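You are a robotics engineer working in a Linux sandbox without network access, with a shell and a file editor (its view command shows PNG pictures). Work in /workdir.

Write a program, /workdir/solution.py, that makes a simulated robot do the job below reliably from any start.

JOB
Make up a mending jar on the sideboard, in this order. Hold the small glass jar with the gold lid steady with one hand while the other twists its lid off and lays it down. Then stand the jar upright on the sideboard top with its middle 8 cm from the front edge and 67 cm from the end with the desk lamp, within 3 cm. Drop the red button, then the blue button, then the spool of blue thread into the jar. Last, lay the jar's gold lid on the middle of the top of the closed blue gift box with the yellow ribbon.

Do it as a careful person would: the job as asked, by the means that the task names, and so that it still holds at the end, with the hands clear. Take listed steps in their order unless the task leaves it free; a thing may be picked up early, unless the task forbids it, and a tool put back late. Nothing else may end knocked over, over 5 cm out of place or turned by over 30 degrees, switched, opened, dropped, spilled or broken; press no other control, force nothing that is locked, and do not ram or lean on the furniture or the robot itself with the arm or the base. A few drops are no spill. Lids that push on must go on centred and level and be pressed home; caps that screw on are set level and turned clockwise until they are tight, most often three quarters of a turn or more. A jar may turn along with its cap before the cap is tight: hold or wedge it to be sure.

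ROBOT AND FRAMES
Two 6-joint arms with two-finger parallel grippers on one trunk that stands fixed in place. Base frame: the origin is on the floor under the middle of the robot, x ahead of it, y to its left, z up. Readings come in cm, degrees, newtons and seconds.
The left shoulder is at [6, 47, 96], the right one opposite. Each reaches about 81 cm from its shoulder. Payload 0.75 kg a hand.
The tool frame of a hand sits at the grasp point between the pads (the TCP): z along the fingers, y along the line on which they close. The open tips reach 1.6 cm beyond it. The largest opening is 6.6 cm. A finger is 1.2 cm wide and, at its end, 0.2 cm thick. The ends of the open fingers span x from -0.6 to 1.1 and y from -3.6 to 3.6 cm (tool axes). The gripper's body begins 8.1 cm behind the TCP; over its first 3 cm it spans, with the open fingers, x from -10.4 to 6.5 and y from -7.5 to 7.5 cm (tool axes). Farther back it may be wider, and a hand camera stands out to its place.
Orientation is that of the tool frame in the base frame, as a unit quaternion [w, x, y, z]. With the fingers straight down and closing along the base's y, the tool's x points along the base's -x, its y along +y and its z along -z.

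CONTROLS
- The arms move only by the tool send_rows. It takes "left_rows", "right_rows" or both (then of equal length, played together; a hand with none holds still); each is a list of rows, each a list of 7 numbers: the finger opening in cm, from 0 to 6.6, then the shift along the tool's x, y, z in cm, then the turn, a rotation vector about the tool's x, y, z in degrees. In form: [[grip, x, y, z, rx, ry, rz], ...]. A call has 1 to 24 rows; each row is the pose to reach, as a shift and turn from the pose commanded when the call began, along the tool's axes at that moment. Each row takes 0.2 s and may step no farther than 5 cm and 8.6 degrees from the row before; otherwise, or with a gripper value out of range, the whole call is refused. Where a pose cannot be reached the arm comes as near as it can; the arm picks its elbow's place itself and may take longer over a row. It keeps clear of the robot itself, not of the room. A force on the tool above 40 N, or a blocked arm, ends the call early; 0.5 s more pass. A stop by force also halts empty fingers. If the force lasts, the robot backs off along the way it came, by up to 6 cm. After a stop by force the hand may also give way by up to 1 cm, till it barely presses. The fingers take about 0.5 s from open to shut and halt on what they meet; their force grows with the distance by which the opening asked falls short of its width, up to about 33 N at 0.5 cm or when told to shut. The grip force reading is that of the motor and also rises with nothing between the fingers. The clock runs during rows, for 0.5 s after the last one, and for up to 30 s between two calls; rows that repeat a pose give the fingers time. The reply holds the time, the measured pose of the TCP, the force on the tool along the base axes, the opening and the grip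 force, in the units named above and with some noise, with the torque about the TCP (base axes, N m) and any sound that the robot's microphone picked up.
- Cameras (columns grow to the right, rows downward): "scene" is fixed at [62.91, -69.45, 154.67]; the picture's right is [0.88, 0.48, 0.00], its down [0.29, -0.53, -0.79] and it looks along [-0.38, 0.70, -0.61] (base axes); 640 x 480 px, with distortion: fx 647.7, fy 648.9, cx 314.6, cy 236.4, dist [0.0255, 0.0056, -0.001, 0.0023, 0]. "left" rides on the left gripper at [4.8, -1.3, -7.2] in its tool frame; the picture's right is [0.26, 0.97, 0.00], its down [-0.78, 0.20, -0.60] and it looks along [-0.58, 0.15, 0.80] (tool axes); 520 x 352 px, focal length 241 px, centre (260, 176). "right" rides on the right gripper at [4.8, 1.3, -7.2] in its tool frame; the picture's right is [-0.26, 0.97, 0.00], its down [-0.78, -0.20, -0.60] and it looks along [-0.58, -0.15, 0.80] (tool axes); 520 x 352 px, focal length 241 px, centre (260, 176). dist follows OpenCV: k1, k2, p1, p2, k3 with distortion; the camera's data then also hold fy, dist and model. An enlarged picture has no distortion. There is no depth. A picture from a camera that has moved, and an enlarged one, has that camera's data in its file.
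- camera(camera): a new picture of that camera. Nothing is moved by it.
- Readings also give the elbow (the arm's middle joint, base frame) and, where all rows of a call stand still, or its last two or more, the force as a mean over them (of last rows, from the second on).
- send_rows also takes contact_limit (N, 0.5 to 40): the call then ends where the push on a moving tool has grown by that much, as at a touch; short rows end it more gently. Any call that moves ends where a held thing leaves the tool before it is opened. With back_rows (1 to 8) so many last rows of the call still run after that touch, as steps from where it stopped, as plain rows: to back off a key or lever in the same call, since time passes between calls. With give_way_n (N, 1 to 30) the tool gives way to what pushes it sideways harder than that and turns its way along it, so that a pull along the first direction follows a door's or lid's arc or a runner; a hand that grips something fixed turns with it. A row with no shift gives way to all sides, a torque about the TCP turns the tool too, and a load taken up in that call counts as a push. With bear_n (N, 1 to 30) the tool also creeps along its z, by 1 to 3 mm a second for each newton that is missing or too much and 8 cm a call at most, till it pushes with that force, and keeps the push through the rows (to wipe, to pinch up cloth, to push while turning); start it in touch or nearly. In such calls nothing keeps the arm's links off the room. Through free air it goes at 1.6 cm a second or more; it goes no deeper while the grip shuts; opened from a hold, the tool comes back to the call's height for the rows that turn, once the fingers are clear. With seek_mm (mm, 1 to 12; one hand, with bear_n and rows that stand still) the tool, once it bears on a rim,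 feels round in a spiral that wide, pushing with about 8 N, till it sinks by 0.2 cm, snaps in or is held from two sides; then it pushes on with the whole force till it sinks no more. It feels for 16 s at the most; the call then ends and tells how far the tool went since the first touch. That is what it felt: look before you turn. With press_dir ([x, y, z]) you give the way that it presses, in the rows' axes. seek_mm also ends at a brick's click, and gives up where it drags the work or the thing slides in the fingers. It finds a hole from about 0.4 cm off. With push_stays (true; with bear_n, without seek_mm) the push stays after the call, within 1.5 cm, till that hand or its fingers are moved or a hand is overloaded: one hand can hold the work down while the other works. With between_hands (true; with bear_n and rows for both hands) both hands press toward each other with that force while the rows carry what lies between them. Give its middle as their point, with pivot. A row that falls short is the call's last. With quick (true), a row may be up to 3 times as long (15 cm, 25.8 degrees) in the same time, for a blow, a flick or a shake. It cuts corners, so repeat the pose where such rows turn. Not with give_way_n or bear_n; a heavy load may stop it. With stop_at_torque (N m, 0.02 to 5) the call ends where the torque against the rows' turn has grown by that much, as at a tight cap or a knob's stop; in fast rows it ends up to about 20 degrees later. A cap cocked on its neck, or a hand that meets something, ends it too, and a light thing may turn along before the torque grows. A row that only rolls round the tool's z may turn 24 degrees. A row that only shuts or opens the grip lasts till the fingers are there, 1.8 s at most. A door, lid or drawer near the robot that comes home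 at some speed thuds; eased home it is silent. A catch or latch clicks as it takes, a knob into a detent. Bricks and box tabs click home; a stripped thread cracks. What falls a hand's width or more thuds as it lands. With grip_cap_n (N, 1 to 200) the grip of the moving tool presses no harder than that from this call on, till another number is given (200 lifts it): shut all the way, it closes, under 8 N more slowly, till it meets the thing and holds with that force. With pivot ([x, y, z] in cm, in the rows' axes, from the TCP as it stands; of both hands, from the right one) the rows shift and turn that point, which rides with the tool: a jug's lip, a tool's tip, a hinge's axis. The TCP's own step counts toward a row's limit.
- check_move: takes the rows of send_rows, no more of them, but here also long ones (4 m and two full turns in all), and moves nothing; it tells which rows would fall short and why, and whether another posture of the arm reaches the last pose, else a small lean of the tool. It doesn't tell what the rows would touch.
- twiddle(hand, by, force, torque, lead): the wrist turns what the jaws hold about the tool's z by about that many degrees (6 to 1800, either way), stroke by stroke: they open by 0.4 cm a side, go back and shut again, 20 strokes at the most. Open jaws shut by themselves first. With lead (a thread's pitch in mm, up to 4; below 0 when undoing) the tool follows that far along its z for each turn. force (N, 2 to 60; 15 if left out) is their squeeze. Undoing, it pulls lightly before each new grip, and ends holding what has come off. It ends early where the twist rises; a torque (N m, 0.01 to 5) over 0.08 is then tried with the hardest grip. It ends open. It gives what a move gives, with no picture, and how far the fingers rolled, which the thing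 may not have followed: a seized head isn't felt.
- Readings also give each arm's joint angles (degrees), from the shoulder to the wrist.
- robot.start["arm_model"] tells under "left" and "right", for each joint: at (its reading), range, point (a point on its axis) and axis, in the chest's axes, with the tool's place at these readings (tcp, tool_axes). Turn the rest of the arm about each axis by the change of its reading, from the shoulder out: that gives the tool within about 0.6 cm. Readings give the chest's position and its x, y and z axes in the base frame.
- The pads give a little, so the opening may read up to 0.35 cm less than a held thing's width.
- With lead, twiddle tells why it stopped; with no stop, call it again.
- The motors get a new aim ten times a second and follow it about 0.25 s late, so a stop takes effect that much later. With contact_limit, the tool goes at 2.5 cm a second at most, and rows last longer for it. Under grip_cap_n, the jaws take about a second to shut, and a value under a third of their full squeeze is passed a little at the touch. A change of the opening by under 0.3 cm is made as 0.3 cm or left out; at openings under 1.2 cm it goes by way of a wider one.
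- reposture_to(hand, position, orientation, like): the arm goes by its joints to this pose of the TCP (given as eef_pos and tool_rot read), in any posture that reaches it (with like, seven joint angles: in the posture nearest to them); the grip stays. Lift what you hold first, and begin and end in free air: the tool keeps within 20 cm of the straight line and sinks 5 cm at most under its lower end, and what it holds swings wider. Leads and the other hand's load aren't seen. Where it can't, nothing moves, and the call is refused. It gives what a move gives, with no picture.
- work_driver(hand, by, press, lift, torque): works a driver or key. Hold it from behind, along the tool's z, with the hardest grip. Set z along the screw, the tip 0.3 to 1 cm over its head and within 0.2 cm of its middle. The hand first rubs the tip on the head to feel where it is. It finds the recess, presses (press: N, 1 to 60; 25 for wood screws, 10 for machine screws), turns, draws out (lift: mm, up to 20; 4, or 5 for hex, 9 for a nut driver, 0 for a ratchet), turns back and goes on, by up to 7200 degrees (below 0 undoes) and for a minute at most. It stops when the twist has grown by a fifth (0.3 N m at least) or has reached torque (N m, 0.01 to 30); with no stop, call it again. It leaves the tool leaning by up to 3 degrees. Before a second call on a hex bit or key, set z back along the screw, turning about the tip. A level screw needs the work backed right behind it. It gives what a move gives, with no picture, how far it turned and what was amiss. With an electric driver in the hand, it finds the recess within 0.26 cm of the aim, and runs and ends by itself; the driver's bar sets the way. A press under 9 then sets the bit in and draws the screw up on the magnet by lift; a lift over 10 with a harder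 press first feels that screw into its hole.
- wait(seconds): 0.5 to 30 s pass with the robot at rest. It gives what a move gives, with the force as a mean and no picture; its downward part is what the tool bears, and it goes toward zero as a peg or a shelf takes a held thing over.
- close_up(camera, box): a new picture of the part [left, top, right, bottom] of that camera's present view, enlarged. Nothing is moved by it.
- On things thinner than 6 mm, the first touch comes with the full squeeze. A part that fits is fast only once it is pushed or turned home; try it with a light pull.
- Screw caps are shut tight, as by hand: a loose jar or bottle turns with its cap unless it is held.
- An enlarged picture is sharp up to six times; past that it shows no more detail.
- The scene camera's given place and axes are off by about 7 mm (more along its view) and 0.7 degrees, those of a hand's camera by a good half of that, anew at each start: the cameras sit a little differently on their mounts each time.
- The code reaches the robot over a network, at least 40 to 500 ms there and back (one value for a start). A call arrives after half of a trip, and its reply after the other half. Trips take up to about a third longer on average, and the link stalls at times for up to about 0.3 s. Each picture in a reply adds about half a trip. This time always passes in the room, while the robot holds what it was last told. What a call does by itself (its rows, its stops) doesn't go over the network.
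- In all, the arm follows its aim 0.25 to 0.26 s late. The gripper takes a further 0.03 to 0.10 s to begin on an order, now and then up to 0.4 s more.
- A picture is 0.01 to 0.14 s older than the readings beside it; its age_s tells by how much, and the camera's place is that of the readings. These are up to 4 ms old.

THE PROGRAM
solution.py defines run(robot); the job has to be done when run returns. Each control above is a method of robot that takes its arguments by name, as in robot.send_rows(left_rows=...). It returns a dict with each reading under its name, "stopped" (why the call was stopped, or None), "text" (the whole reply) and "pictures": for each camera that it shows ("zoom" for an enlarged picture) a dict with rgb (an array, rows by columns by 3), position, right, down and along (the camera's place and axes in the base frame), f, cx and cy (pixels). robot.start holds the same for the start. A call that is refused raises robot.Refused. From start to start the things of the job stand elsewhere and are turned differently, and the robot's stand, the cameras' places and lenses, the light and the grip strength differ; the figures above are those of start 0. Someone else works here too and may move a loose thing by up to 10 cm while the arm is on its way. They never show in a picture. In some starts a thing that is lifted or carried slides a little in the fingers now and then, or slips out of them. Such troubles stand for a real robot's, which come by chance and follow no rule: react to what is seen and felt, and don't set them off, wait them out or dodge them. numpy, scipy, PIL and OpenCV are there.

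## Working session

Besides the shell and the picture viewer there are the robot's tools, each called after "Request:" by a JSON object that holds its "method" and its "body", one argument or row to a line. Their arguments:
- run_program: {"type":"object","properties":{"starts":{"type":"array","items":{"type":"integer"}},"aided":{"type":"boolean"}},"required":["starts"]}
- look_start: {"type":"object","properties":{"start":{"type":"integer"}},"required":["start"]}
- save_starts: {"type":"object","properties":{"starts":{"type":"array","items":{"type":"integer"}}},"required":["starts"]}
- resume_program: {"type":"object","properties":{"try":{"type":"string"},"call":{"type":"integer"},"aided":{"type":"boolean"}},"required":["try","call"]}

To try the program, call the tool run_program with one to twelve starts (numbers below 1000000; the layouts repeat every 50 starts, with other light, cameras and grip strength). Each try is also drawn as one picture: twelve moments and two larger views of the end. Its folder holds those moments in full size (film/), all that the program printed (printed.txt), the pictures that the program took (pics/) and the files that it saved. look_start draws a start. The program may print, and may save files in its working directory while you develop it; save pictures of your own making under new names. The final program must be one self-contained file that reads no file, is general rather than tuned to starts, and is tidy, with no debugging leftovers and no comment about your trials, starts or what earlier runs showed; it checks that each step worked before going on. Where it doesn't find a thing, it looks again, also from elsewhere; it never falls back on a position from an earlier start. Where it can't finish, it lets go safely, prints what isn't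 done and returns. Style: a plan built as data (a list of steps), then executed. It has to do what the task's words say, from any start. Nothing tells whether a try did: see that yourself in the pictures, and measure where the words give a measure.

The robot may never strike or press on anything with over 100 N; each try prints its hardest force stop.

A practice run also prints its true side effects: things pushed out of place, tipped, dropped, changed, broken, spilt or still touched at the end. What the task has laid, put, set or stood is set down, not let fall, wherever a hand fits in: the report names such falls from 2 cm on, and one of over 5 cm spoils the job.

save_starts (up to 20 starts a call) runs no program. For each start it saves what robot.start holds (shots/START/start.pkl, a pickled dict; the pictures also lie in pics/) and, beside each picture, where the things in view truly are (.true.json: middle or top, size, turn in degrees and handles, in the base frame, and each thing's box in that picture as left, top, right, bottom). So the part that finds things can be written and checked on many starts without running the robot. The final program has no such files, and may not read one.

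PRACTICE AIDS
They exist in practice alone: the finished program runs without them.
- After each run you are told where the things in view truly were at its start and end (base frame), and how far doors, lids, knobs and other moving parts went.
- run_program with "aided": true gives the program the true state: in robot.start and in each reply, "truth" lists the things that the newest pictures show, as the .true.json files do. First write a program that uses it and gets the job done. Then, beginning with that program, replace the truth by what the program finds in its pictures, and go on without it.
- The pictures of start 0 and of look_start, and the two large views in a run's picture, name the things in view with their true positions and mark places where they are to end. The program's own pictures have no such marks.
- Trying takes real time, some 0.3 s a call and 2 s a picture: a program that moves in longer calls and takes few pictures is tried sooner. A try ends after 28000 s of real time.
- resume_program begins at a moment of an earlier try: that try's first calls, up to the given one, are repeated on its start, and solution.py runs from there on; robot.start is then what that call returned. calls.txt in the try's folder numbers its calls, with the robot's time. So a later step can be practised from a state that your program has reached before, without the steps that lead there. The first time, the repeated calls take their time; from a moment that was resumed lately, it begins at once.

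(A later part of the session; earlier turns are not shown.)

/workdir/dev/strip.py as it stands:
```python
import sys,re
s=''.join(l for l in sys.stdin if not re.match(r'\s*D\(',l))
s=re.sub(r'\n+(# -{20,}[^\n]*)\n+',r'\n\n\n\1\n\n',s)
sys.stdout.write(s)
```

```bash
cd /workdir; cp -r src dev/src_v2; for s in 264 564 614 338; do echo "#### $s"; awk '/drop the red/{f=1} /drop the blue/{f=0} f' runs/065_start$s/dbg.txt | grep -E "^(drag|pressed|wiped|pick|TROUBLE|width|recognise|MOVED|lift|grasp|spot red)" | sed 's/np.float64//g; s/, (\[3[14].*$//' | awk '/^wiped/{w=$0;next} {if(w){print w;w=""} print}' | cut -c1-130 | awk '/^spot/{s=$0;next} {if(s){print s;s=""} print}'; done
```

```text
#### 264
drag 0.7 [ 2.06 10.83  0.  ]
spot red button [55.33  8.59 80.  ] [ 0.02 -0.02  0.  ] 0.48 [([55.0, 8.8], 80.0, 0)]
pressed [-0.   -0.21 -0.06] [ 0.05  1.38 -0.09 -1.11 -0.14  0.04] 67.45320867437297 0.5217375766390911
wiped [ 1.41  7.8  -0.47] [1.44 7.58 0.  ]
spot red button [56.25 13.97 80.  ] [-0.79 -2.22  0.  ] 0.73 [([55.8, 14.0], 80.0, 0)]
drag 1 [1.86 2.42 0.  ]
spot red button [56.18 14.04 80.  ] [-0.01  0.05  0.  ] 0.93 [([55.8, 14.0], 80.0, 0)]
pressed [ 0.1  -0.09 -0.05] [-0.01  1.67  0.41 -0.97 -0.37  0.02] 56.826599097935095 -0.2402629595504442
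wiped [ 1.76  2.4  -0.05] [1.86 2.42 0.  ]
TROUBLE the left hand cannot reach where it has to go 188
pick red button ('left', array([58.51, 16.97, 81.33]), (40.0), 4.4, (1.7), (1.57), array([0.11, 0.63, 0.77]))
spot red button [57.99 17.74 80.  ] [-0.39  1.55  0.  ] 0.93 [([57.6, 17.9], 80.0, 0)]
TROUBLE the red button has been moved 194
pick red button ('left', array([58.08, 18.06, 81.71]), (40.0), 4.4, (1.6), (1.2), array([0.17, 0.62, 0.77]))
spot red button [57.98 17.95 80.  ] [-0.02  0.02  0.  ] 0.94 [([57.6, 17.9], 80.0, 0)]
width 2.65 [-0.    0.02  0.01]
lift [0. 0. 2.] [0. 0. 0. 0.]
grasp red button [-0.02 -0.02  0.03] 0.0 0.72 [57.86 17.88 82.1 ] [([57.5, 17.9], 82.1, 1)]
grasp red button [ 0.12 -0.01 -0.16] 0.0 0.7 [36.88 -1.24 87.82] [([36.8, -1.6], 87.7, 0)
#### 564
drag 1 [1.91 9.64 0.  ]
spot red button [55.61  8.8  80.  ] [ 0.03 -0.02  0.  ] 0.55 [([55.0, 8.8], 80.0, 0)
pressed [-0.    0.   -0.01] [ 0.04  1.4   1.04 -1.11 -0.51  0.  ] 66.9210907276828 0.2963865777631252
wiped [ 1.89  9.66 -0.05] [1.91 9.64 0.  ]
spot red button [57.78 19.24 80.  ] [0.13 0.81 0.  ] 0.9 [([57.1, 19.3], 80.0, 0)
pick red button ('left', array([57.81, 19.57, 81.71]), (40.0), 4.4, (1.5), (0.89), array([0.06, 0.64, 0.77]))
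spot red button [57.61 19.63 80.  ] [-0.05  0.11  0.  ] 0.88 [([57.1, 19.3], 80.0, 0)
width 2.65 [ 0.09 -0.09 -0.06]
lift [0. 0. 2.] [0. 0. 0. 0.]
grasp red button [-0.11 -0.03  0.26] 0.0 0.7 [57.61 19.4  81.82] [([57.1, 19.3], 82.0, 1)
TROUBLE the red button has slipped out of the fingers 185
recognise red button [42.5   3.07 80.  ] [0. 0. 1.] [0.   0.94 1.   1.  ] [([42.3, 3.2], 80.0, 180)
drag 0.45 [ 1.58 -7.74  0.  ]
spot red button [42.4   2.97 80.  ] [-0.06 -0.02  0.  ] 0.81 [([42.3, 3.2], 80.0, 180)
pressed [ 0.02  0.03 -0.02] [ 0.28  1.38  0.38  0.44  0.14 -0.35] 53.55743893571243 -0.11177853218314678
wiped [ 0.68 -3.44  0.01] [ 0.71 -3.48  0.  ]
spot red button [43.28 -1.2  80.  ] [ 0.07 -0.91  0.  ] 1.0 [([43.1, -1.0], 80.0, 180)
drag 1 [ 1.8  -3.47  0.  ]
spot red button [43.24 -1.19 80.  ] [-0.02  0.01  0.  ] 0.73 [([43.1, -1.0], 80.0, 180)
pressed [ 0.01  0.06 -0.07] [0.4  0.86 0.42 0.23 0.17 0.03] 47.05635354137828 -0.0010110741634292684
wiped [ 1.84 -3.4  -0.08] [ 1.8  -3.47  0.  ]
spot red button [45.07 -4.67 80.  ] [0.14 0.01 0.  ] 1.0 [([44.9, -4.4], 80.0, 180)
pick red button ('right', array([45.29, -4.65, 81.6 ]), (4.0), 4.4, (1.6), (0.71), array([-0.07, -0.01,  1.  ]))
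spot red button [45.   -4.67 80.  ] [-0.04 -0.01  0.  ] 1.0 [([44.9, -4.4], 80.0, 180)
width 2.65 [ 0.    0.27 -0.18]
lift [0. 0. 2.] [0. 0. 0. 0.]
grasp red button [ 0.13  0.03 -0.08] 0.0 0.65 [44.93 -4.73 82.35] [([44.9, -4.5], 82.2, 180)
grasp red button [ 0.02  0.02 -0.04] 0.0 0.65 [37.22 -1.4  87.93] [([37.1, -1.0], 87.7, 179)
#### 614
drag 0.7 [ 1.99 10.74  0.  ]
spot red button [55.51  8.79 80.  ] [0.06 0.04 0.  ] 0.51 [([55.0, 8.8], 80.0, 0)
pressed [-0.06  0.01 -0.4 ] [ 0.04  0.8   0.5  -0.58 -0.1  -0.21] 66.51490129232887 0.4857348862632234
spot red button [55.47  8.85 80.  ] [-0.27  0.23  0.  ] 0.95 [([55.0, 8.8], 80.0, 0)
drag 0.7 [3.84 9.4  0.  ]
spot red button [55.53  9.09 80.  ] [0.01 0.01 0.  ] 0.49 [([55.0, 8.8], 80.0, 0)
pressed [ 0.06 -0.07 -0.05] [-0.    1.32  0.42 -1.04 -0.29 -0.11] 64.08251253337396 0.31341895457706614
wiped [ 2.66  6.75 -0.09] [2.69 6.58 0.  ]
spot red button [58.27 16.85 80.  ] [-0.22  1.08  0.  ] 0.92 [([57.7, 16.5], 80.0, 0)
pick red button ('left', array([58.36, 17.17, 81.71]), (40.0), 4.4, (1.6), (1.24), array([0.17, 0.62, 0.77]))
spot red button [58.01 16.76 80.  ] [-0.05  0.08  0.  ] 0.86 [([57.7, 16.5], 80.0, 0)
width 0.0 [0.28 0.06 0.13]
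TROUBLE the fingers have missed the red button 206
pick red button ('left', array([58.1 , 17.08, 81.71]), (40.0), 3.6, (1.7), (1.42), array([0.17, 0.62, 0.77]))
spot red button [57.72 14.96 80.  ] [-0.29 -1.8   0.  ] 0.94 [([57.3, 14.8], 80.0, 0)
TROUBLE the red button has been moved 210
pick red button ('left', array([57.92, 15.73, 81.33]), (40.0), 4.4, (1.2), (1.66), array([0.17, 0.62, 0.77]))
spot red button [57.72 14.78 80.  ] [-0.06  0.03  0.  ] 0.91 [([57.3, 14.8], 80.0, 0)
width 2.66 [-0.03  0.01 -0.07]
lift [0. 0. 2.] [0.   0.   0.   0.01]
grasp red button [ 0.11 -0.02  0.08] 0.0 0.58 [57.71 14.76 81.64] [([57.2, 14.8], 81.7, 0)
grasp red button [-0.03  0.03  0.06] 0.0 0.52 [37.25 -1.35 87.73] [([37.0, -1.6], 87.7, 1)
#### 338
drag 1 [ 0.07 14.9   0.  ]
spot red button [55.39 11.76 80.  ] [-0.08  0.21  0.  ] 0.24 [([55.9, 11.6], 80.0, 0)
pressed [-0.1  -0.01 -0.74] [-0.08  0.11  0.8  -0.58 -0.47 -0.26] 62.243896344662126 0.41937046950958284
spot red button [55.76 11.68 80.  ] [0. 0. 0.] 0.0 [([55.9, 11.6], 80.0, 0)
TROUBLE the red button is not where it was 158
recognise red button [55.42 11.61 80.  ] [0. 0. 1.] [0.67 0.17 0.65 0.74] [([55.9, 11.6], 80.0, 0)
drag 1 [0.09 9.85 0.  ]
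spot red button [55.39 11.74 80.  ] [-0.03  0.14  0.  ] 0.17 [([55.9, 11.6], 80.0, 0)
pressed [-0.2   0.   -0.94] [-0.05  0.38  0.44 -0.26 -0.07 -0.29] 63.00654781792466 0.43285802453421285
spot red button [55.64 11.49 80.  ] [0. 0. 0.] 0.0 [([55.9, 11.6], 80.0, 0)
TROUBLE the red button is not where it was 206
recognise red button [55.48 11.58 80.  ] [0. 0. 1.] [0.87 0.28 0.88 0.83] [([55.9, 11.6], 80.0, 0)
drag 0.7 [ 3.04 11.86  0.  ]
spot red button [55.73 11.86 80.  ] [ 0.04 -0.01  0.  ] 0.66 [([55.9, 11.6], 80.0, 0)
pressed [ 0.04 -0.05 -0.37] [-0.15  0.27  1.37 -0.25 -0.58 -0.32] 63.06008247132545 -0.3259415445994179
wiped [ 1.3   5.87 -0.68] [2.13 8.3  0.  ]
spot red button [56.1  15.38 80.  ] [-0.86 -2.32  0.  ] 0.97 [([56.4, 15.0], 80.0, 0)
drag 1 [0.42 8.07 0.  ]
spot red button [55.83 15.18 80.  ] [-0.02 -0.02  0.  ] 0.33 [([56.4, 15.0], 80.0, 0)
pressed [-0.02 -0.09 -0.19] [-0.15  1.21  0.33 -1.01 -0.11  0.06] 54.89941717114582 0.45065240425446
wiped [-0.09  2.62 -0.56] [0.42 8.07 0.  ]
spot red button [55.86 15.22 80.  ] [ 0.02 -2.55  0.  ] 0.87 [([56.4, 15.0], 80.0, 0)
drag 1 [0.66 6.24 0.  ]
spot red button [55.85 15.21 80.  ] [-0.  0.  0.] 0.33 [([56.4, 15.0], 80.0, 0)
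pressed [ 0.04 -0.03 -0.09] [-0.14  1.39  0.44 -1.09 -0.12 -0.21] 55.988155446191776 0.4465412268961702
wiped [-0.03  5.12 -0.45] [0.66 6.24 0.  ]
spot red button [55.48 15.76 80.  ] [-0.58 -4.48  0.  ] 1.0 [([55.9, 15.6], 80.0, 0)
drag 1 [2.03 6.7  0.  ]
spot red button [55.75 15.8  80.  ] [0.08 0.04 0.  ] 0.93 [([55.9, 15.6], 80.0, 0)
pressed [-0.03 -0.1  -0.33] [ 0.08  0.88  0.65 -0.62 -0.31 -0.22] 60.00266002863143 -0.3111525371691496
wiped [ 2.1   6.9  -0.29] [2.03 6.7  0.  ]
spot red button [57.55 22.24 80.  ] [-0.64 -0.24  0.  ] 0.94 [([57.9, 22.0], 80.0, 0)
pick red button ('left', array([57.81, 22.43, 81.55]), (0.0), 4.4, (1.6), (0.71), array([-0., -0.,  1.]))
spot red button [57.39 22.03 80.  ] [ 0.01 -0.02  0.  ] 1.0 [([57.9, 22.0], 80.0, 0)
width 2.64 [ 0.06  0.06 -0.18]
lift [0. 0. 2.] [0. 0. 0. 0.]
grasp red button [ 0.07 -0.03  0.05] 0.0 0.65 [57.42 21.84 82.27] [([57.9, 21.9], 82.3, 0)
grasp red button [-0.01 -0.    0.05] 0.0 0.65 [36.56  3.85 87.84] [([37.1, 3.8], 87.9, 0)
```

```bash
cd /workdir; ls; cat dev/build.sh; wc -l src/*.py; ls runs | tail -20
```

```text
__pycache__
dev
pics
runs
shots
solution.py
src
start0
#!/bin/bash
# build.sh [final | extra files]  -> solution.py
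cd /workdir
if [ "$1" = final ]; then cat src/p*.py | python3 dev/strip.py > solution.py; else cat src/p*.py "$@" dev/hook.py > solution.py; fi
python3 -m py_compile solution.py && wc -l solution.py
   168 src/p1_geometry.py
   293 src/p2_arm.py
   332 src/p3_vision.py
   102 src/p4_room.py
   124 src/p5_survey.py
   203 src/p6_job.py
   546 src/p7_hands.py
   391 src/p8_plan.py
  2159 total
058_start191
058_start91
059_start191
060_start191
061_start191
062_start191
063_start191
063_start241
063_start264
063_start291
063_start38
063_start463
064_start264
065_start248
065_start264
065_start338
065_start341
065_start563
065_start564
065_start614
```

```bash
cd /workdir; dev/build.sh final; sed -n 1,480p solution.py
```

```text
2128 solution.py
"""Make up a mending jar on the sideboard.

The robot first surveys the sideboard and, from the same pictures, works out how far its joint
readings and cameras are off. It then executes PLAN step by step. Every grasp is aimed with the
hand's own camera, and every step is checked before the next one begins.

Lengths are in cm and angles in degrees. A pose is a 4 x 4 matrix in the base frame.
"""
from contextlib import suppress
from copy import copy
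from dataclasses import dataclass, replace
from functools import cached_property
from itertools import chain, islice, product, takewhile

import cv2
import numpy as np
from scipy.optimize import least_squares
from scipy.spatial.transform import Rotation

# Sizes of the furniture and of the things of the job.
TOP_Z, TOP_DEPTH = 80.0, 42.0
BUTTON_R, BUTTON_H = 1.36, 0.5
SPOOL_R, SPOOL_H = 1.37, 4.3
LID_R, LID_H = 2.57, 1.6
JAR_R, JAR_H, CLOSED_JAR_H = 2.8, 6.4, 6.7
COLLAR_R, COLLAR_Z = 2.55, 4.6  # the gold ring round the jar's neck
GIFT_HALF, GIFT_H, BOW_H = 6.95, 9.9, 12.3
GIFT_BODY = 6.55  # half its width under its lid
CASH_H = 8.2
PLATE_Z = 83.5  # the top of the plate that the robot stands on

# The gripper, in tool axes: where its fingers end, and the middle and half width of their ends.
OPEN = 6.6
TIP_Z, TIP_X, TIP_HALF = 1.55, 0.3, 0.52

UP = np.array([0.0, 0.0, 1.0])


class Trouble(Exception):
    """A step has not worked."""


class Bump(Trouble):
    """A hand has met something on its way."""


# ---------------------------------------------------------------- geometry

def turn(vector):
    """The rotation matrix of a rotation vector."""
    return cv2.Rodrigues(np.radians(np.asarray(vector, float)))[0]


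def turn_of(matrix):
    """The rotation vector of a rotation matrix."""
    return Rotation.from_matrix(matrix[:3, :3]).as_rotvec(degrees=True)


def about_y(angle):
    return turn([0, angle, 0])


def about_z(angle):
    return turn([0, 0, angle])


def pose_of(position=(0, 0, 0), axes=np.eye(3)):
    pose = np.eye(4)
    pose[:3, :3], pose[:3, 3] = axes, position
    return pose


def inverse(pose):
    return pose_of(-pose[:3, :3].T @ pose[:3, 3], pose[:3, :3].T)


def carry(pose, points):
    """Points given in a pose's frame, in the outer frame."""
    return np.asarray(points, float) @ pose[:3, :3].T + pose[:3, 3]


def shifted(pose, shift):
    return pose_of(pose[:3, 3] + shift, pose[:3, :3])


def backed(pose, distance):
    """A tool pose drawn back along its fingers."""
    return shifted(pose, -distance * pose[:3, 2])


def gap(one, other):
    """The distance and the angle between two poses."""
    cosine = (np.trace(one[:3, :3].T @ other[:3, :3]) - 1) / 2
    return norm(one[:3, 3] - other[:3, 3]), np.degrees(np.arccos(np.clip(cosine, -1, 1)))


def pointing(heading, lean, roll=0):
    """Tool axes with the fingers leaning from straight down toward a heading."""
    return about_z(heading) @ about_y(180 - lean) @ about_z(roll)


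def norm(vectors):
    return np.linalg.norm(vectors, axis=-1)


def ramp(values, middle, width):
    """A soft step from 0 to 1."""
    return np.clip((values - middle) / width + 0.5, 0, 1)


def ring(radius, z, count=36):
    angles = np.arange(count) * 2 * np.pi / count
    return np.c_[radius * np.cos(angles), radius * np.sin(angles), np.full(count, float(z))]


def disc(radius, low, high, bevel=0.06):
    """The corners of a cylinder with bevelled edges."""
    return np.concatenate([ring(radius - bevel, low), ring(radius, low + bevel),
                           ring(radius, high - bevel), ring(radius - bevel, high)])


def block(low, high, bevel=0.0):
    """The corners of a box with bevelled edges."""
    corners = np.array([[(low, high)[i >> k & 1][k] for k in range(3)] for i in range(8)], float)
    inward = bevel * np.sign(corners.mean(0) - corners)
    return np.concatenate([corners + inward * (1 - axis) for axis in np.eye(3)])


def grid(xs, ys, z):
    x, y = np.meshgrid(xs, ys, indexing="ij")
    return np.stack([x, y, np.full_like(x, z, dtype=float)], -1)


def nudge(six):
    """The pose of a small shift and turn."""
    return pose_of(six[:3], turn(six[3:]))


def moved(pose, six, frame=None):
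    """A pose shifted and turned in place along the base axes, or else within a frame."""
    if frame is not None:
        return frame @ nudge(six) @ inverse(frame) @ pose
    return pose_of(pose[:3, 3] + six[:3], turn(six[3:]) @ pose[:3, :3])


def spun(pose, angle):
    """A pose turned about its own z."""
    return pose @ pose_of(axes=about_z(angle))


def adjust(unknowns, misfits, tolerance):
    """Change arrays in place so that the misfits are least; those far over `tolerance` count little.

    `unknowns` pairs each array with how far its values are likely to be from zero.
    """
    spreads = np.concatenate([np.broadcast_to(spread, len(array)) for array, spread in unknowns])
    values = np.concatenate([array for array, _ in unknowns])
    ends = np.cumsum([len(array) for array, _ in unknowns])[:-1]
    free = spreads > 0

    def weighed(x):
        values[free] = (x - 10) * spreads[free]
        for (array, _), part in zip(unknowns, np.split(values, ends)):
            array[:] = part
        off = misfits() / tolerance
        return np.r_[tolerance * np.sign(off) * np.sqrt(np.log1p(off**2)), x - 10]

    weighed(least_squares(weighed, values[free] / spreads[free] + 10, ftol=1e-3, max_nfev=15).x)


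# ---------------------------------------------------------------- the arms

def finger(opening, side, margin=0.0):
    """The corners of one finger, in tool axes."""
    sections = [(1.53 + margin, -0.14, 0.81, -0.02, 0.29), (-2.5, -1.53, 1.69, 0.36, 1.88),
                (-4.8, -2.4, 2.3, 0.55, 2.75), (-7.6, -2.0, 2.0, 0.55, 2.6)]
    return np.array([(x, side * (opening / 2 + y), z) for z, left, right, inner, outer in sections
                     for x in (left - margin, right + margin) for y in (inner - margin, outer + margin)])


class Arm:
    """One arm: its kinematics, the errors of its readings, and its motions.

    Poses given to and by an arm are true ones, that is, corrected for `offsets`.
    """

    JOINTS = [0, 1, 3, 4, 5, 6]
    STICTION = np.array([0.1, 0.95, 0.35, 0.08, 0.17, 0.08])  # how far each joint trails its aim
    GIRTH = 5.8  # how far the motors stand out from the links' middles

    def __init__(self, robot, side, on_slip):
        self.robot, self.side = robot, side
        self.on_slip = on_slip  # is told which thing has left the fingers, and where
        self.other = None  # the other arm
        model = robot.start["arm_model"][side]
        chest = np.array(robot.start["chest position"])
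        points = np.array(model["point"]) + chest
        tool = pose_of(model["tcp"] + chest, np.array(model["tool_axes"]).T)
        self.shoulder, elbow, wrist = points[1], points[3], points[5]
        self.links = norm(np.diff([self.shoulder, elbow, wrist, tool[:3, 3]], axis=0))
        self.sign = np.sign(model["axis"][0][2])
        self.limits = np.array(model["range"])[self.JOINTS].T
        self.limits[0, 4] = 8  # a straight wrist cannot be steered, so it always bends one way
        self.crook = np.degrees(np.arcsin(6.0 / self.links[0]))  # the upper arm is cranked
        self.tool_to_camera = inverse(tool) @ camera_pose(robot.start["pictures"][side])
        self.offsets = np.zeros(6)  # true joint angles less their readings
        self.mount = np.zeros(6)  # shift and turn of the camera from its stated place
        self.errors = [(self.offsets, (1.2, 0.6, 0.6, 3, 3, 3)),
                       (self.mount, (0.35, 0.35, 0.6, 0.35, 0.35, 0.35))]  # and their usual sizes
        self.gains = np.ones(3)  # for the camera's red, green and blue
        self.grip = OPEN
        self.holds, self.held_at = None, np.eye(4)  # the name of a held thing, its pose in tool axes
        self.held_width = 0.0
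        self.overhead = []  # solids that hang as high as the links
        self.bumps = []  # poses at which the hand has met something unforeseen
        self.read(robot.start)
        self.aim, self.trail = self.joints.copy(), np.zeros(6)

    def forward(self, joints):
        waist, shoulder, elbow, roll, bend, twist = joints
        base = about_z(self.sign * waist)
        forearm = base @ about_y(shoulder + elbow)
        axes = forearm @ about_z(self.sign * roll) @ about_y(bend) @ about_z(self.sign * twist)
        along = np.array([(base @ about_y(shoulder + self.crook))[:, 2], forearm[:, 2], axes[:, 2]])
        return pose_of(self.shoulder + self.links @ along, axes)

    def stretch(self, poses):
        """How far the wrist is from the shoulder at these tool poses."""
        return norm(poses[..., :3, 3] - self.links[2] * poses[..., :3, 2] - self.shoulder)

    def solve(self, pose):
        """The joint angles for a pose, or None if it is too far or too near."""
        upper, fore, hand = self.links
        wrist = pose[:3, 3] - hand * pose[:3, 2] - self.shoulder
        span = norm(wrist)
        if not 12 < span < upper + fore:
            return None
        waist = np.degrees(np.arctan2(wrist[1], wrist[0]))
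        slope = np.degrees(np.arccos(wrist[2] / span))
        first = slope - np.degrees(np.arccos((upper**2 + span**2 - fore**2) / (2 * upper * span)))
        second = slope + np.degrees(np.arccos((fore**2 + span**2 - upper**2) / (2 * fore * span)))
        rest = (about_z(waist) @ about_y(second)).T @ pose[:3, :3]
        bend = np.degrees(np.arccos(np.clip(rest[2, 2], -1, 1)))
        roll = np.degrees(np.arctan2(rest[1, 2], rest[0, 2]))
        twist = np.degrees(np.arctan2(rest[2, 1], -rest[2, 0]))
        return np.array([self.sign * waist, first - self.crook, second - first + self.crook,
                         self.sign * roll, bend, self.sign * twist])

    def posture(self, pose, spare=(4, 3, 4, 8, 8, 8)):
        """The joint angles for a pose, or None unless each is within its limits with that to spare."""
        joints = self.solve(pose)
        if joints is None or np.any((joints < self.limits[0] + spare) | (joints > self.limits[1] - spare)):
            return None
        return joints

    def strain(self, pose, near=None):
        """How awkward a pose is for the arm, and how far for its wrist from the joint angles `near`."""
        stretch = self.stretch(pose)
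        joints = self.posture(pose) if stretch < 58.8 else None
        if joints is None or (headroom := self.headroom(joints)) < 0:
            return np.inf
        roll, bend, twist = np.abs(joints[3:])
        swing = 0 if near is None else np.abs(joints - near)[3:].sum()
        return (0.1 * max(stretch - 54, 0) + 0.002 * (roll + twist + swing) + 0.02 * max(30 - bend, 0)
                + 0.3 * max(1.5 - headroom, 0) + 0.2 * max(15 - self.from_bumps(pose), 0))

    def headroom(self, joints):
        """How much room the elbow, forearm and wrist have at these joint angles."""
        waist, shoulder, elbow = joints[:3]
        slopes = np.radians([shoulder, shoulder + self.crook, shoulder + elbow])
        knee, upper, fore = np.c_[np.sin(slopes), np.zeros(3), np.cos(slopes)]
        points = [self.links[0] * knee, *(self.links[0] * upper + np.arange(0, 35, 3)[:, None] * fore)]
        points = carry(pose_of(self.shoulder, about_z(self.sign * waist)), points)
        return min((solid.distance(points).min() for solid in self.overhead), default=np.inf) - self.GIRTH

    def from_bumps(self, pose):
        """How far a pose is, by shift and turn, from where the hand has met something."""
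        return min((np.dot(gap(pose, bump), (1, 0.2)) for bump in self.bumps), default=np.inf)

    def covers(self, place):
        """Whether a place on the top is near enough to work at."""
        return norm(place - self.shoulder) < 72

    def drawn_in(self, pose, stretch=56.0):
        """A pose brought toward the shoulder, at its height, till it is in easy reach."""
        while self.stretch(pose) > stretch:
            pose = shifted(pose, 0.01 * (self.shoulder - pose[:3, 3]) * [1, 1, 0])
        return pose

    def heading_to(self, point):
        return np.degrees(np.arctan2(*(point - self.shoulder)[1::-1]))

    def read(self, reply):
        side = self.side
        axes = Rotation.from_quat(reply[side + "_tool_rot"], scalar_first=True).as_matrix()
        coarse = np.array(reply[side + "_joint angles"])[self.JOINTS]
        fine = self.solve(pose_of(reply[side + "_eef_pos"], axes))
        self.joints = fine if fine is not None and np.abs(fine - coarse).max() < 0.6 else coarse
        self.width = reply[side + "_width"]

    @property
    def true_joints(self):
        return self.joints + self.offsets

    @property
    def pose(self):
        return self.forward(self.true_joints)

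    @property
    def camera(self):
        """The pose of the hand's camera, in tool axes."""
        return self.tool_to_camera @ nudge(self.mount)

    def follow(self, path):
        """Go through these true joint angles, one a row, leading each joint by what it trails."""
        at = self.true_joints
        sag = self.aim - at - self.trail * self.STICTION
        aims = [self.aim]
        for joints in path:
            self.trail = np.clip(self.trail + (joints - at) / 0.05, -1, 1)
            last, aim, at = aims[-1], joints + sag + self.trail * self.STICTION, joints
            distance, angle = gap(self.forward(last), self.forward(aim))
            elbow_pace = max(0.1 * (last[2] - 28), 1.5)  # haste in a stretched arm reads as a force
            parts = int(max(distance / 4.5, angle / 8.0, abs(aim - last)[2] / elbow_pace)) + 1
            aims += [last + (aim - last) * k / parts for k in range(1, parts + 1)]
        try:
            for first in range(1, len(aims), 24):
                self.send(aims[first:first + 24])
        except Bump:
            self.back_off(aims)
            raise

    def back_off(self, aims):
        """Note where the hand has met something, and go a little way back along these aims."""
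        self.bumps.append(self.pose)
        reached = np.argmin(norm(np.array(aims) - self.joints))
        with suppress(Bump, self.robot.Refused):
            self.send(aims[max(reached - 3, 0):reached + 1][::-1])

    def send(self, aims):
        """Send a row for each of these aims of the joints; a stop on the way is a Trouble."""
        origin = inverse(self.forward(self.aim))
        steps = [origin @ self.forward(aim) for aim in aims]
        rows = [[float(v) for v in (self.grip, *step[:3, 3], *turn_of(step))] for step in steps]
        reply = self.robot.send_rows(**{self.side + "_rows": rows})
        self.read(reply)
        self.other.read(reply)
        self.aim = aims[-1]
        behind, _ = gap(self.forward(self.aim), self.forward(self.joints))
        short = "out of reach" in reply["text"] or behind > 5
        if short or "commanded pose is now" in reply["text"]:
            self.aim, self.trail = self.joints.copy(), np.zeros(6)
        self.check_load()
        self.other.check_load()
        if reply["stopped"]:
            raise Bump(f"the {self.side} hand was stopped on its way")
        if short:
            raise Trouble(f"the {self.side} hand has fallen short")

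    def check_load(self):
        """Tell from the fingers' opening whether the held thing has slid or slipped out."""
        if not self.holds or abs(self.width - self.held_width) < 0.35:
            return
        name = self.holds
        self.read(self.robot.wait(seconds=1.0))
        if self.width > self.held_width / 2:
            self.held_width = self.width
            raise Trouble(f"the {name} has slid in the fingers")
        self.holds = None
        self.on_slip(name, (self.pose @ self.held_at)[:3, 3])
        raise Trouble(f"the {name} has slipped out of the fingers")

    def reachable(self, poses):
        """The joint angles for these poses, up to the first one that the arm does not reach."""
        return list(takewhile(lambda joints: joints is not None, (self.posture(pose, 1) for pose in poses)))

    def line(self, start, target, step):
        """The joint angles along a straight way from joint angles `start` to a pose, or None."""
        origin = self.forward(start)
        distance, angle = gap(origin, target)
        swing = turn_of(inverse(origin) @ target)
        count = int(max(distance / step, angle / (2.5 * step))) + 1
        path = [start]
        for share in np.arange(1, count + 1) / count:
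            position = origin[:3, 3] + share * (target - origin)[:3, 3]
            joints = self.posture(pose_of(position, origin[:3, :3] @ turn(share * swing)), 1)
            if joints is None or np.abs(joints - path[-1]).max() > 30:
                return None
            path.append(joints)
        return path[1:]

    def arc(self, start, end, step=3.0):
        """The joint angles along an even turn of all joints, eased in and out."""
        samples = [self.forward(start + share * (end - start)) for share in np.linspace(0, 1, 9)]
        distance, angle = np.sum([gap(*pair) for pair in zip(samples, samples[1:])], axis=0)
        count = int(1.35 * max(distance / step, angle / (2.2 * step))) + 2
        shares = np.arange(1, count + 1) / count
        shares = 0.4 * shares + 0.6 * (1 - np.cos(np.pi * shares)) / 2
        return [start + share * (end - start) for share in shares]

    def move(self, target, step=1.5):
        """Go straight to a pose, `step` cm a row."""
        path = self.line(self.true_joints, target, step)
        if path is None:
            raise Trouble(f"the {self.side} hand cannot reach where it has to go")
        self.follow(path)

    def settle(self, target, step=1.5, within=0.12):
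        """Go straight to a pose and take out what friction and sag leave."""
        for attempt in range(6):
            distance, angle = gap(self.pose, target)
            if distance < within and angle < 1:
                break
            keep_axes = attempt > 0 and angle < 1
            self.move(pose_of(target[:3, 3], self.pose[:3, :3]) if keep_axes else target, step)

    def touch_down(self, target):
        """Lower the hand onto a pose, on till it feels what lies under it, and ease the push."""
        self.settle(shifted(target, 0.5 * UP), 0.7)
        for depth in (0.35, 0.75, 1.15):
            below = shifted(target, -depth * UP)
            self.move(below, 0.3)
            if self.pose[2, 3] > below[2, 3] + 0.25:
                self.send([self.aim + 0.7 * (self.true_joints - self.solve(below))])
                return

    def roll(self, angle, rise):
        """Turn the hand about its fingers, drawing it back by `rise` meanwhile."""
        start, shares = self.pose, np.linspace(0, 1, int(abs(angle) / 7) + 2)[1:]
        self.follow(self.reachable(spun(backed(start, share * rise), share * angle) for share in shares))

    def wipe(self, shift, press=1.7):
        """Press on what the hand touches and shift it, unless the hand is stopped or slides off it."""
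        start, lead, trail = self.pose, self.aim - self.joints, self.trail
        nod = np.degrees(press / norm(start[:3, 3] - self.shoulder))  # counts as sag, and so is kept
        shares = np.linspace(0, 1, int(norm(shift) / 0.5) + 2)[1:]
        path = self.reachable(shifted(start, share * shift) for share in shares)
        with suppress(Trouble):
            self.follow([self.true_joints + (0, share * nod, 0, 0, 0, 0) for share in (0.3, 0.6, 1)])
            while path and self.pose[2, 3] > start[2, 3] - 0.4:
                self.follow(path[:6])
                path = path[6:]
        eased, self.trail = self.joints + lead, trail
        self.send([(self.aim + eased) / 2, eased])

        """Open or shut the fingers where the hand is; returns the opening that they reach."""
        self.grip = float(np.clip(opening, 0, OPEN))
        self.send([self.aim] * 2)
        return self.width

    def rest(self):
        reply = self.robot.wait(seconds=0.5)
        self.read(reply)
        self.other.read(reply)
        self.check_load()


# ---------------------------------------------------------------- pictures

FINGER_TINT, PLATE_TINT = np.array([1.09, 1, 0.84]), np.array([1.03, 1, 0.95])  # red, green, blue


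def camera_pose(picture):
    return pose_of(picture["position"],
                   np.column_stack([picture["right"], picture["down"], picture["along"]]))


def sample(image, pixels):
    """An image's values between its pixels; 0 outside."""
    flat = np.clip(pixels.reshape(-1, 2) - 0.5, -9, 9999).astype(np.float32)
    rows = np.pad(flat, ((0, 512 - len(flat) % 512), (0, 0))).reshape(-1, 512, 2)
    values = cv2.remap(image, rows, None, cv2.INTER_LINEAR).reshape(-1, *image.shape[2:])
    return values[:len(flat)].reshape(pixels.shape[:-1] + image.shape[2:])


class FixedCamera:
    def __init__(self):
        self.mount, self.gains = np.zeros(6), np.ones(3)
        self.errors = [(self.mount, (0.5, 0.5, 0.9, 0.5, 0.5, 0.5))]
```

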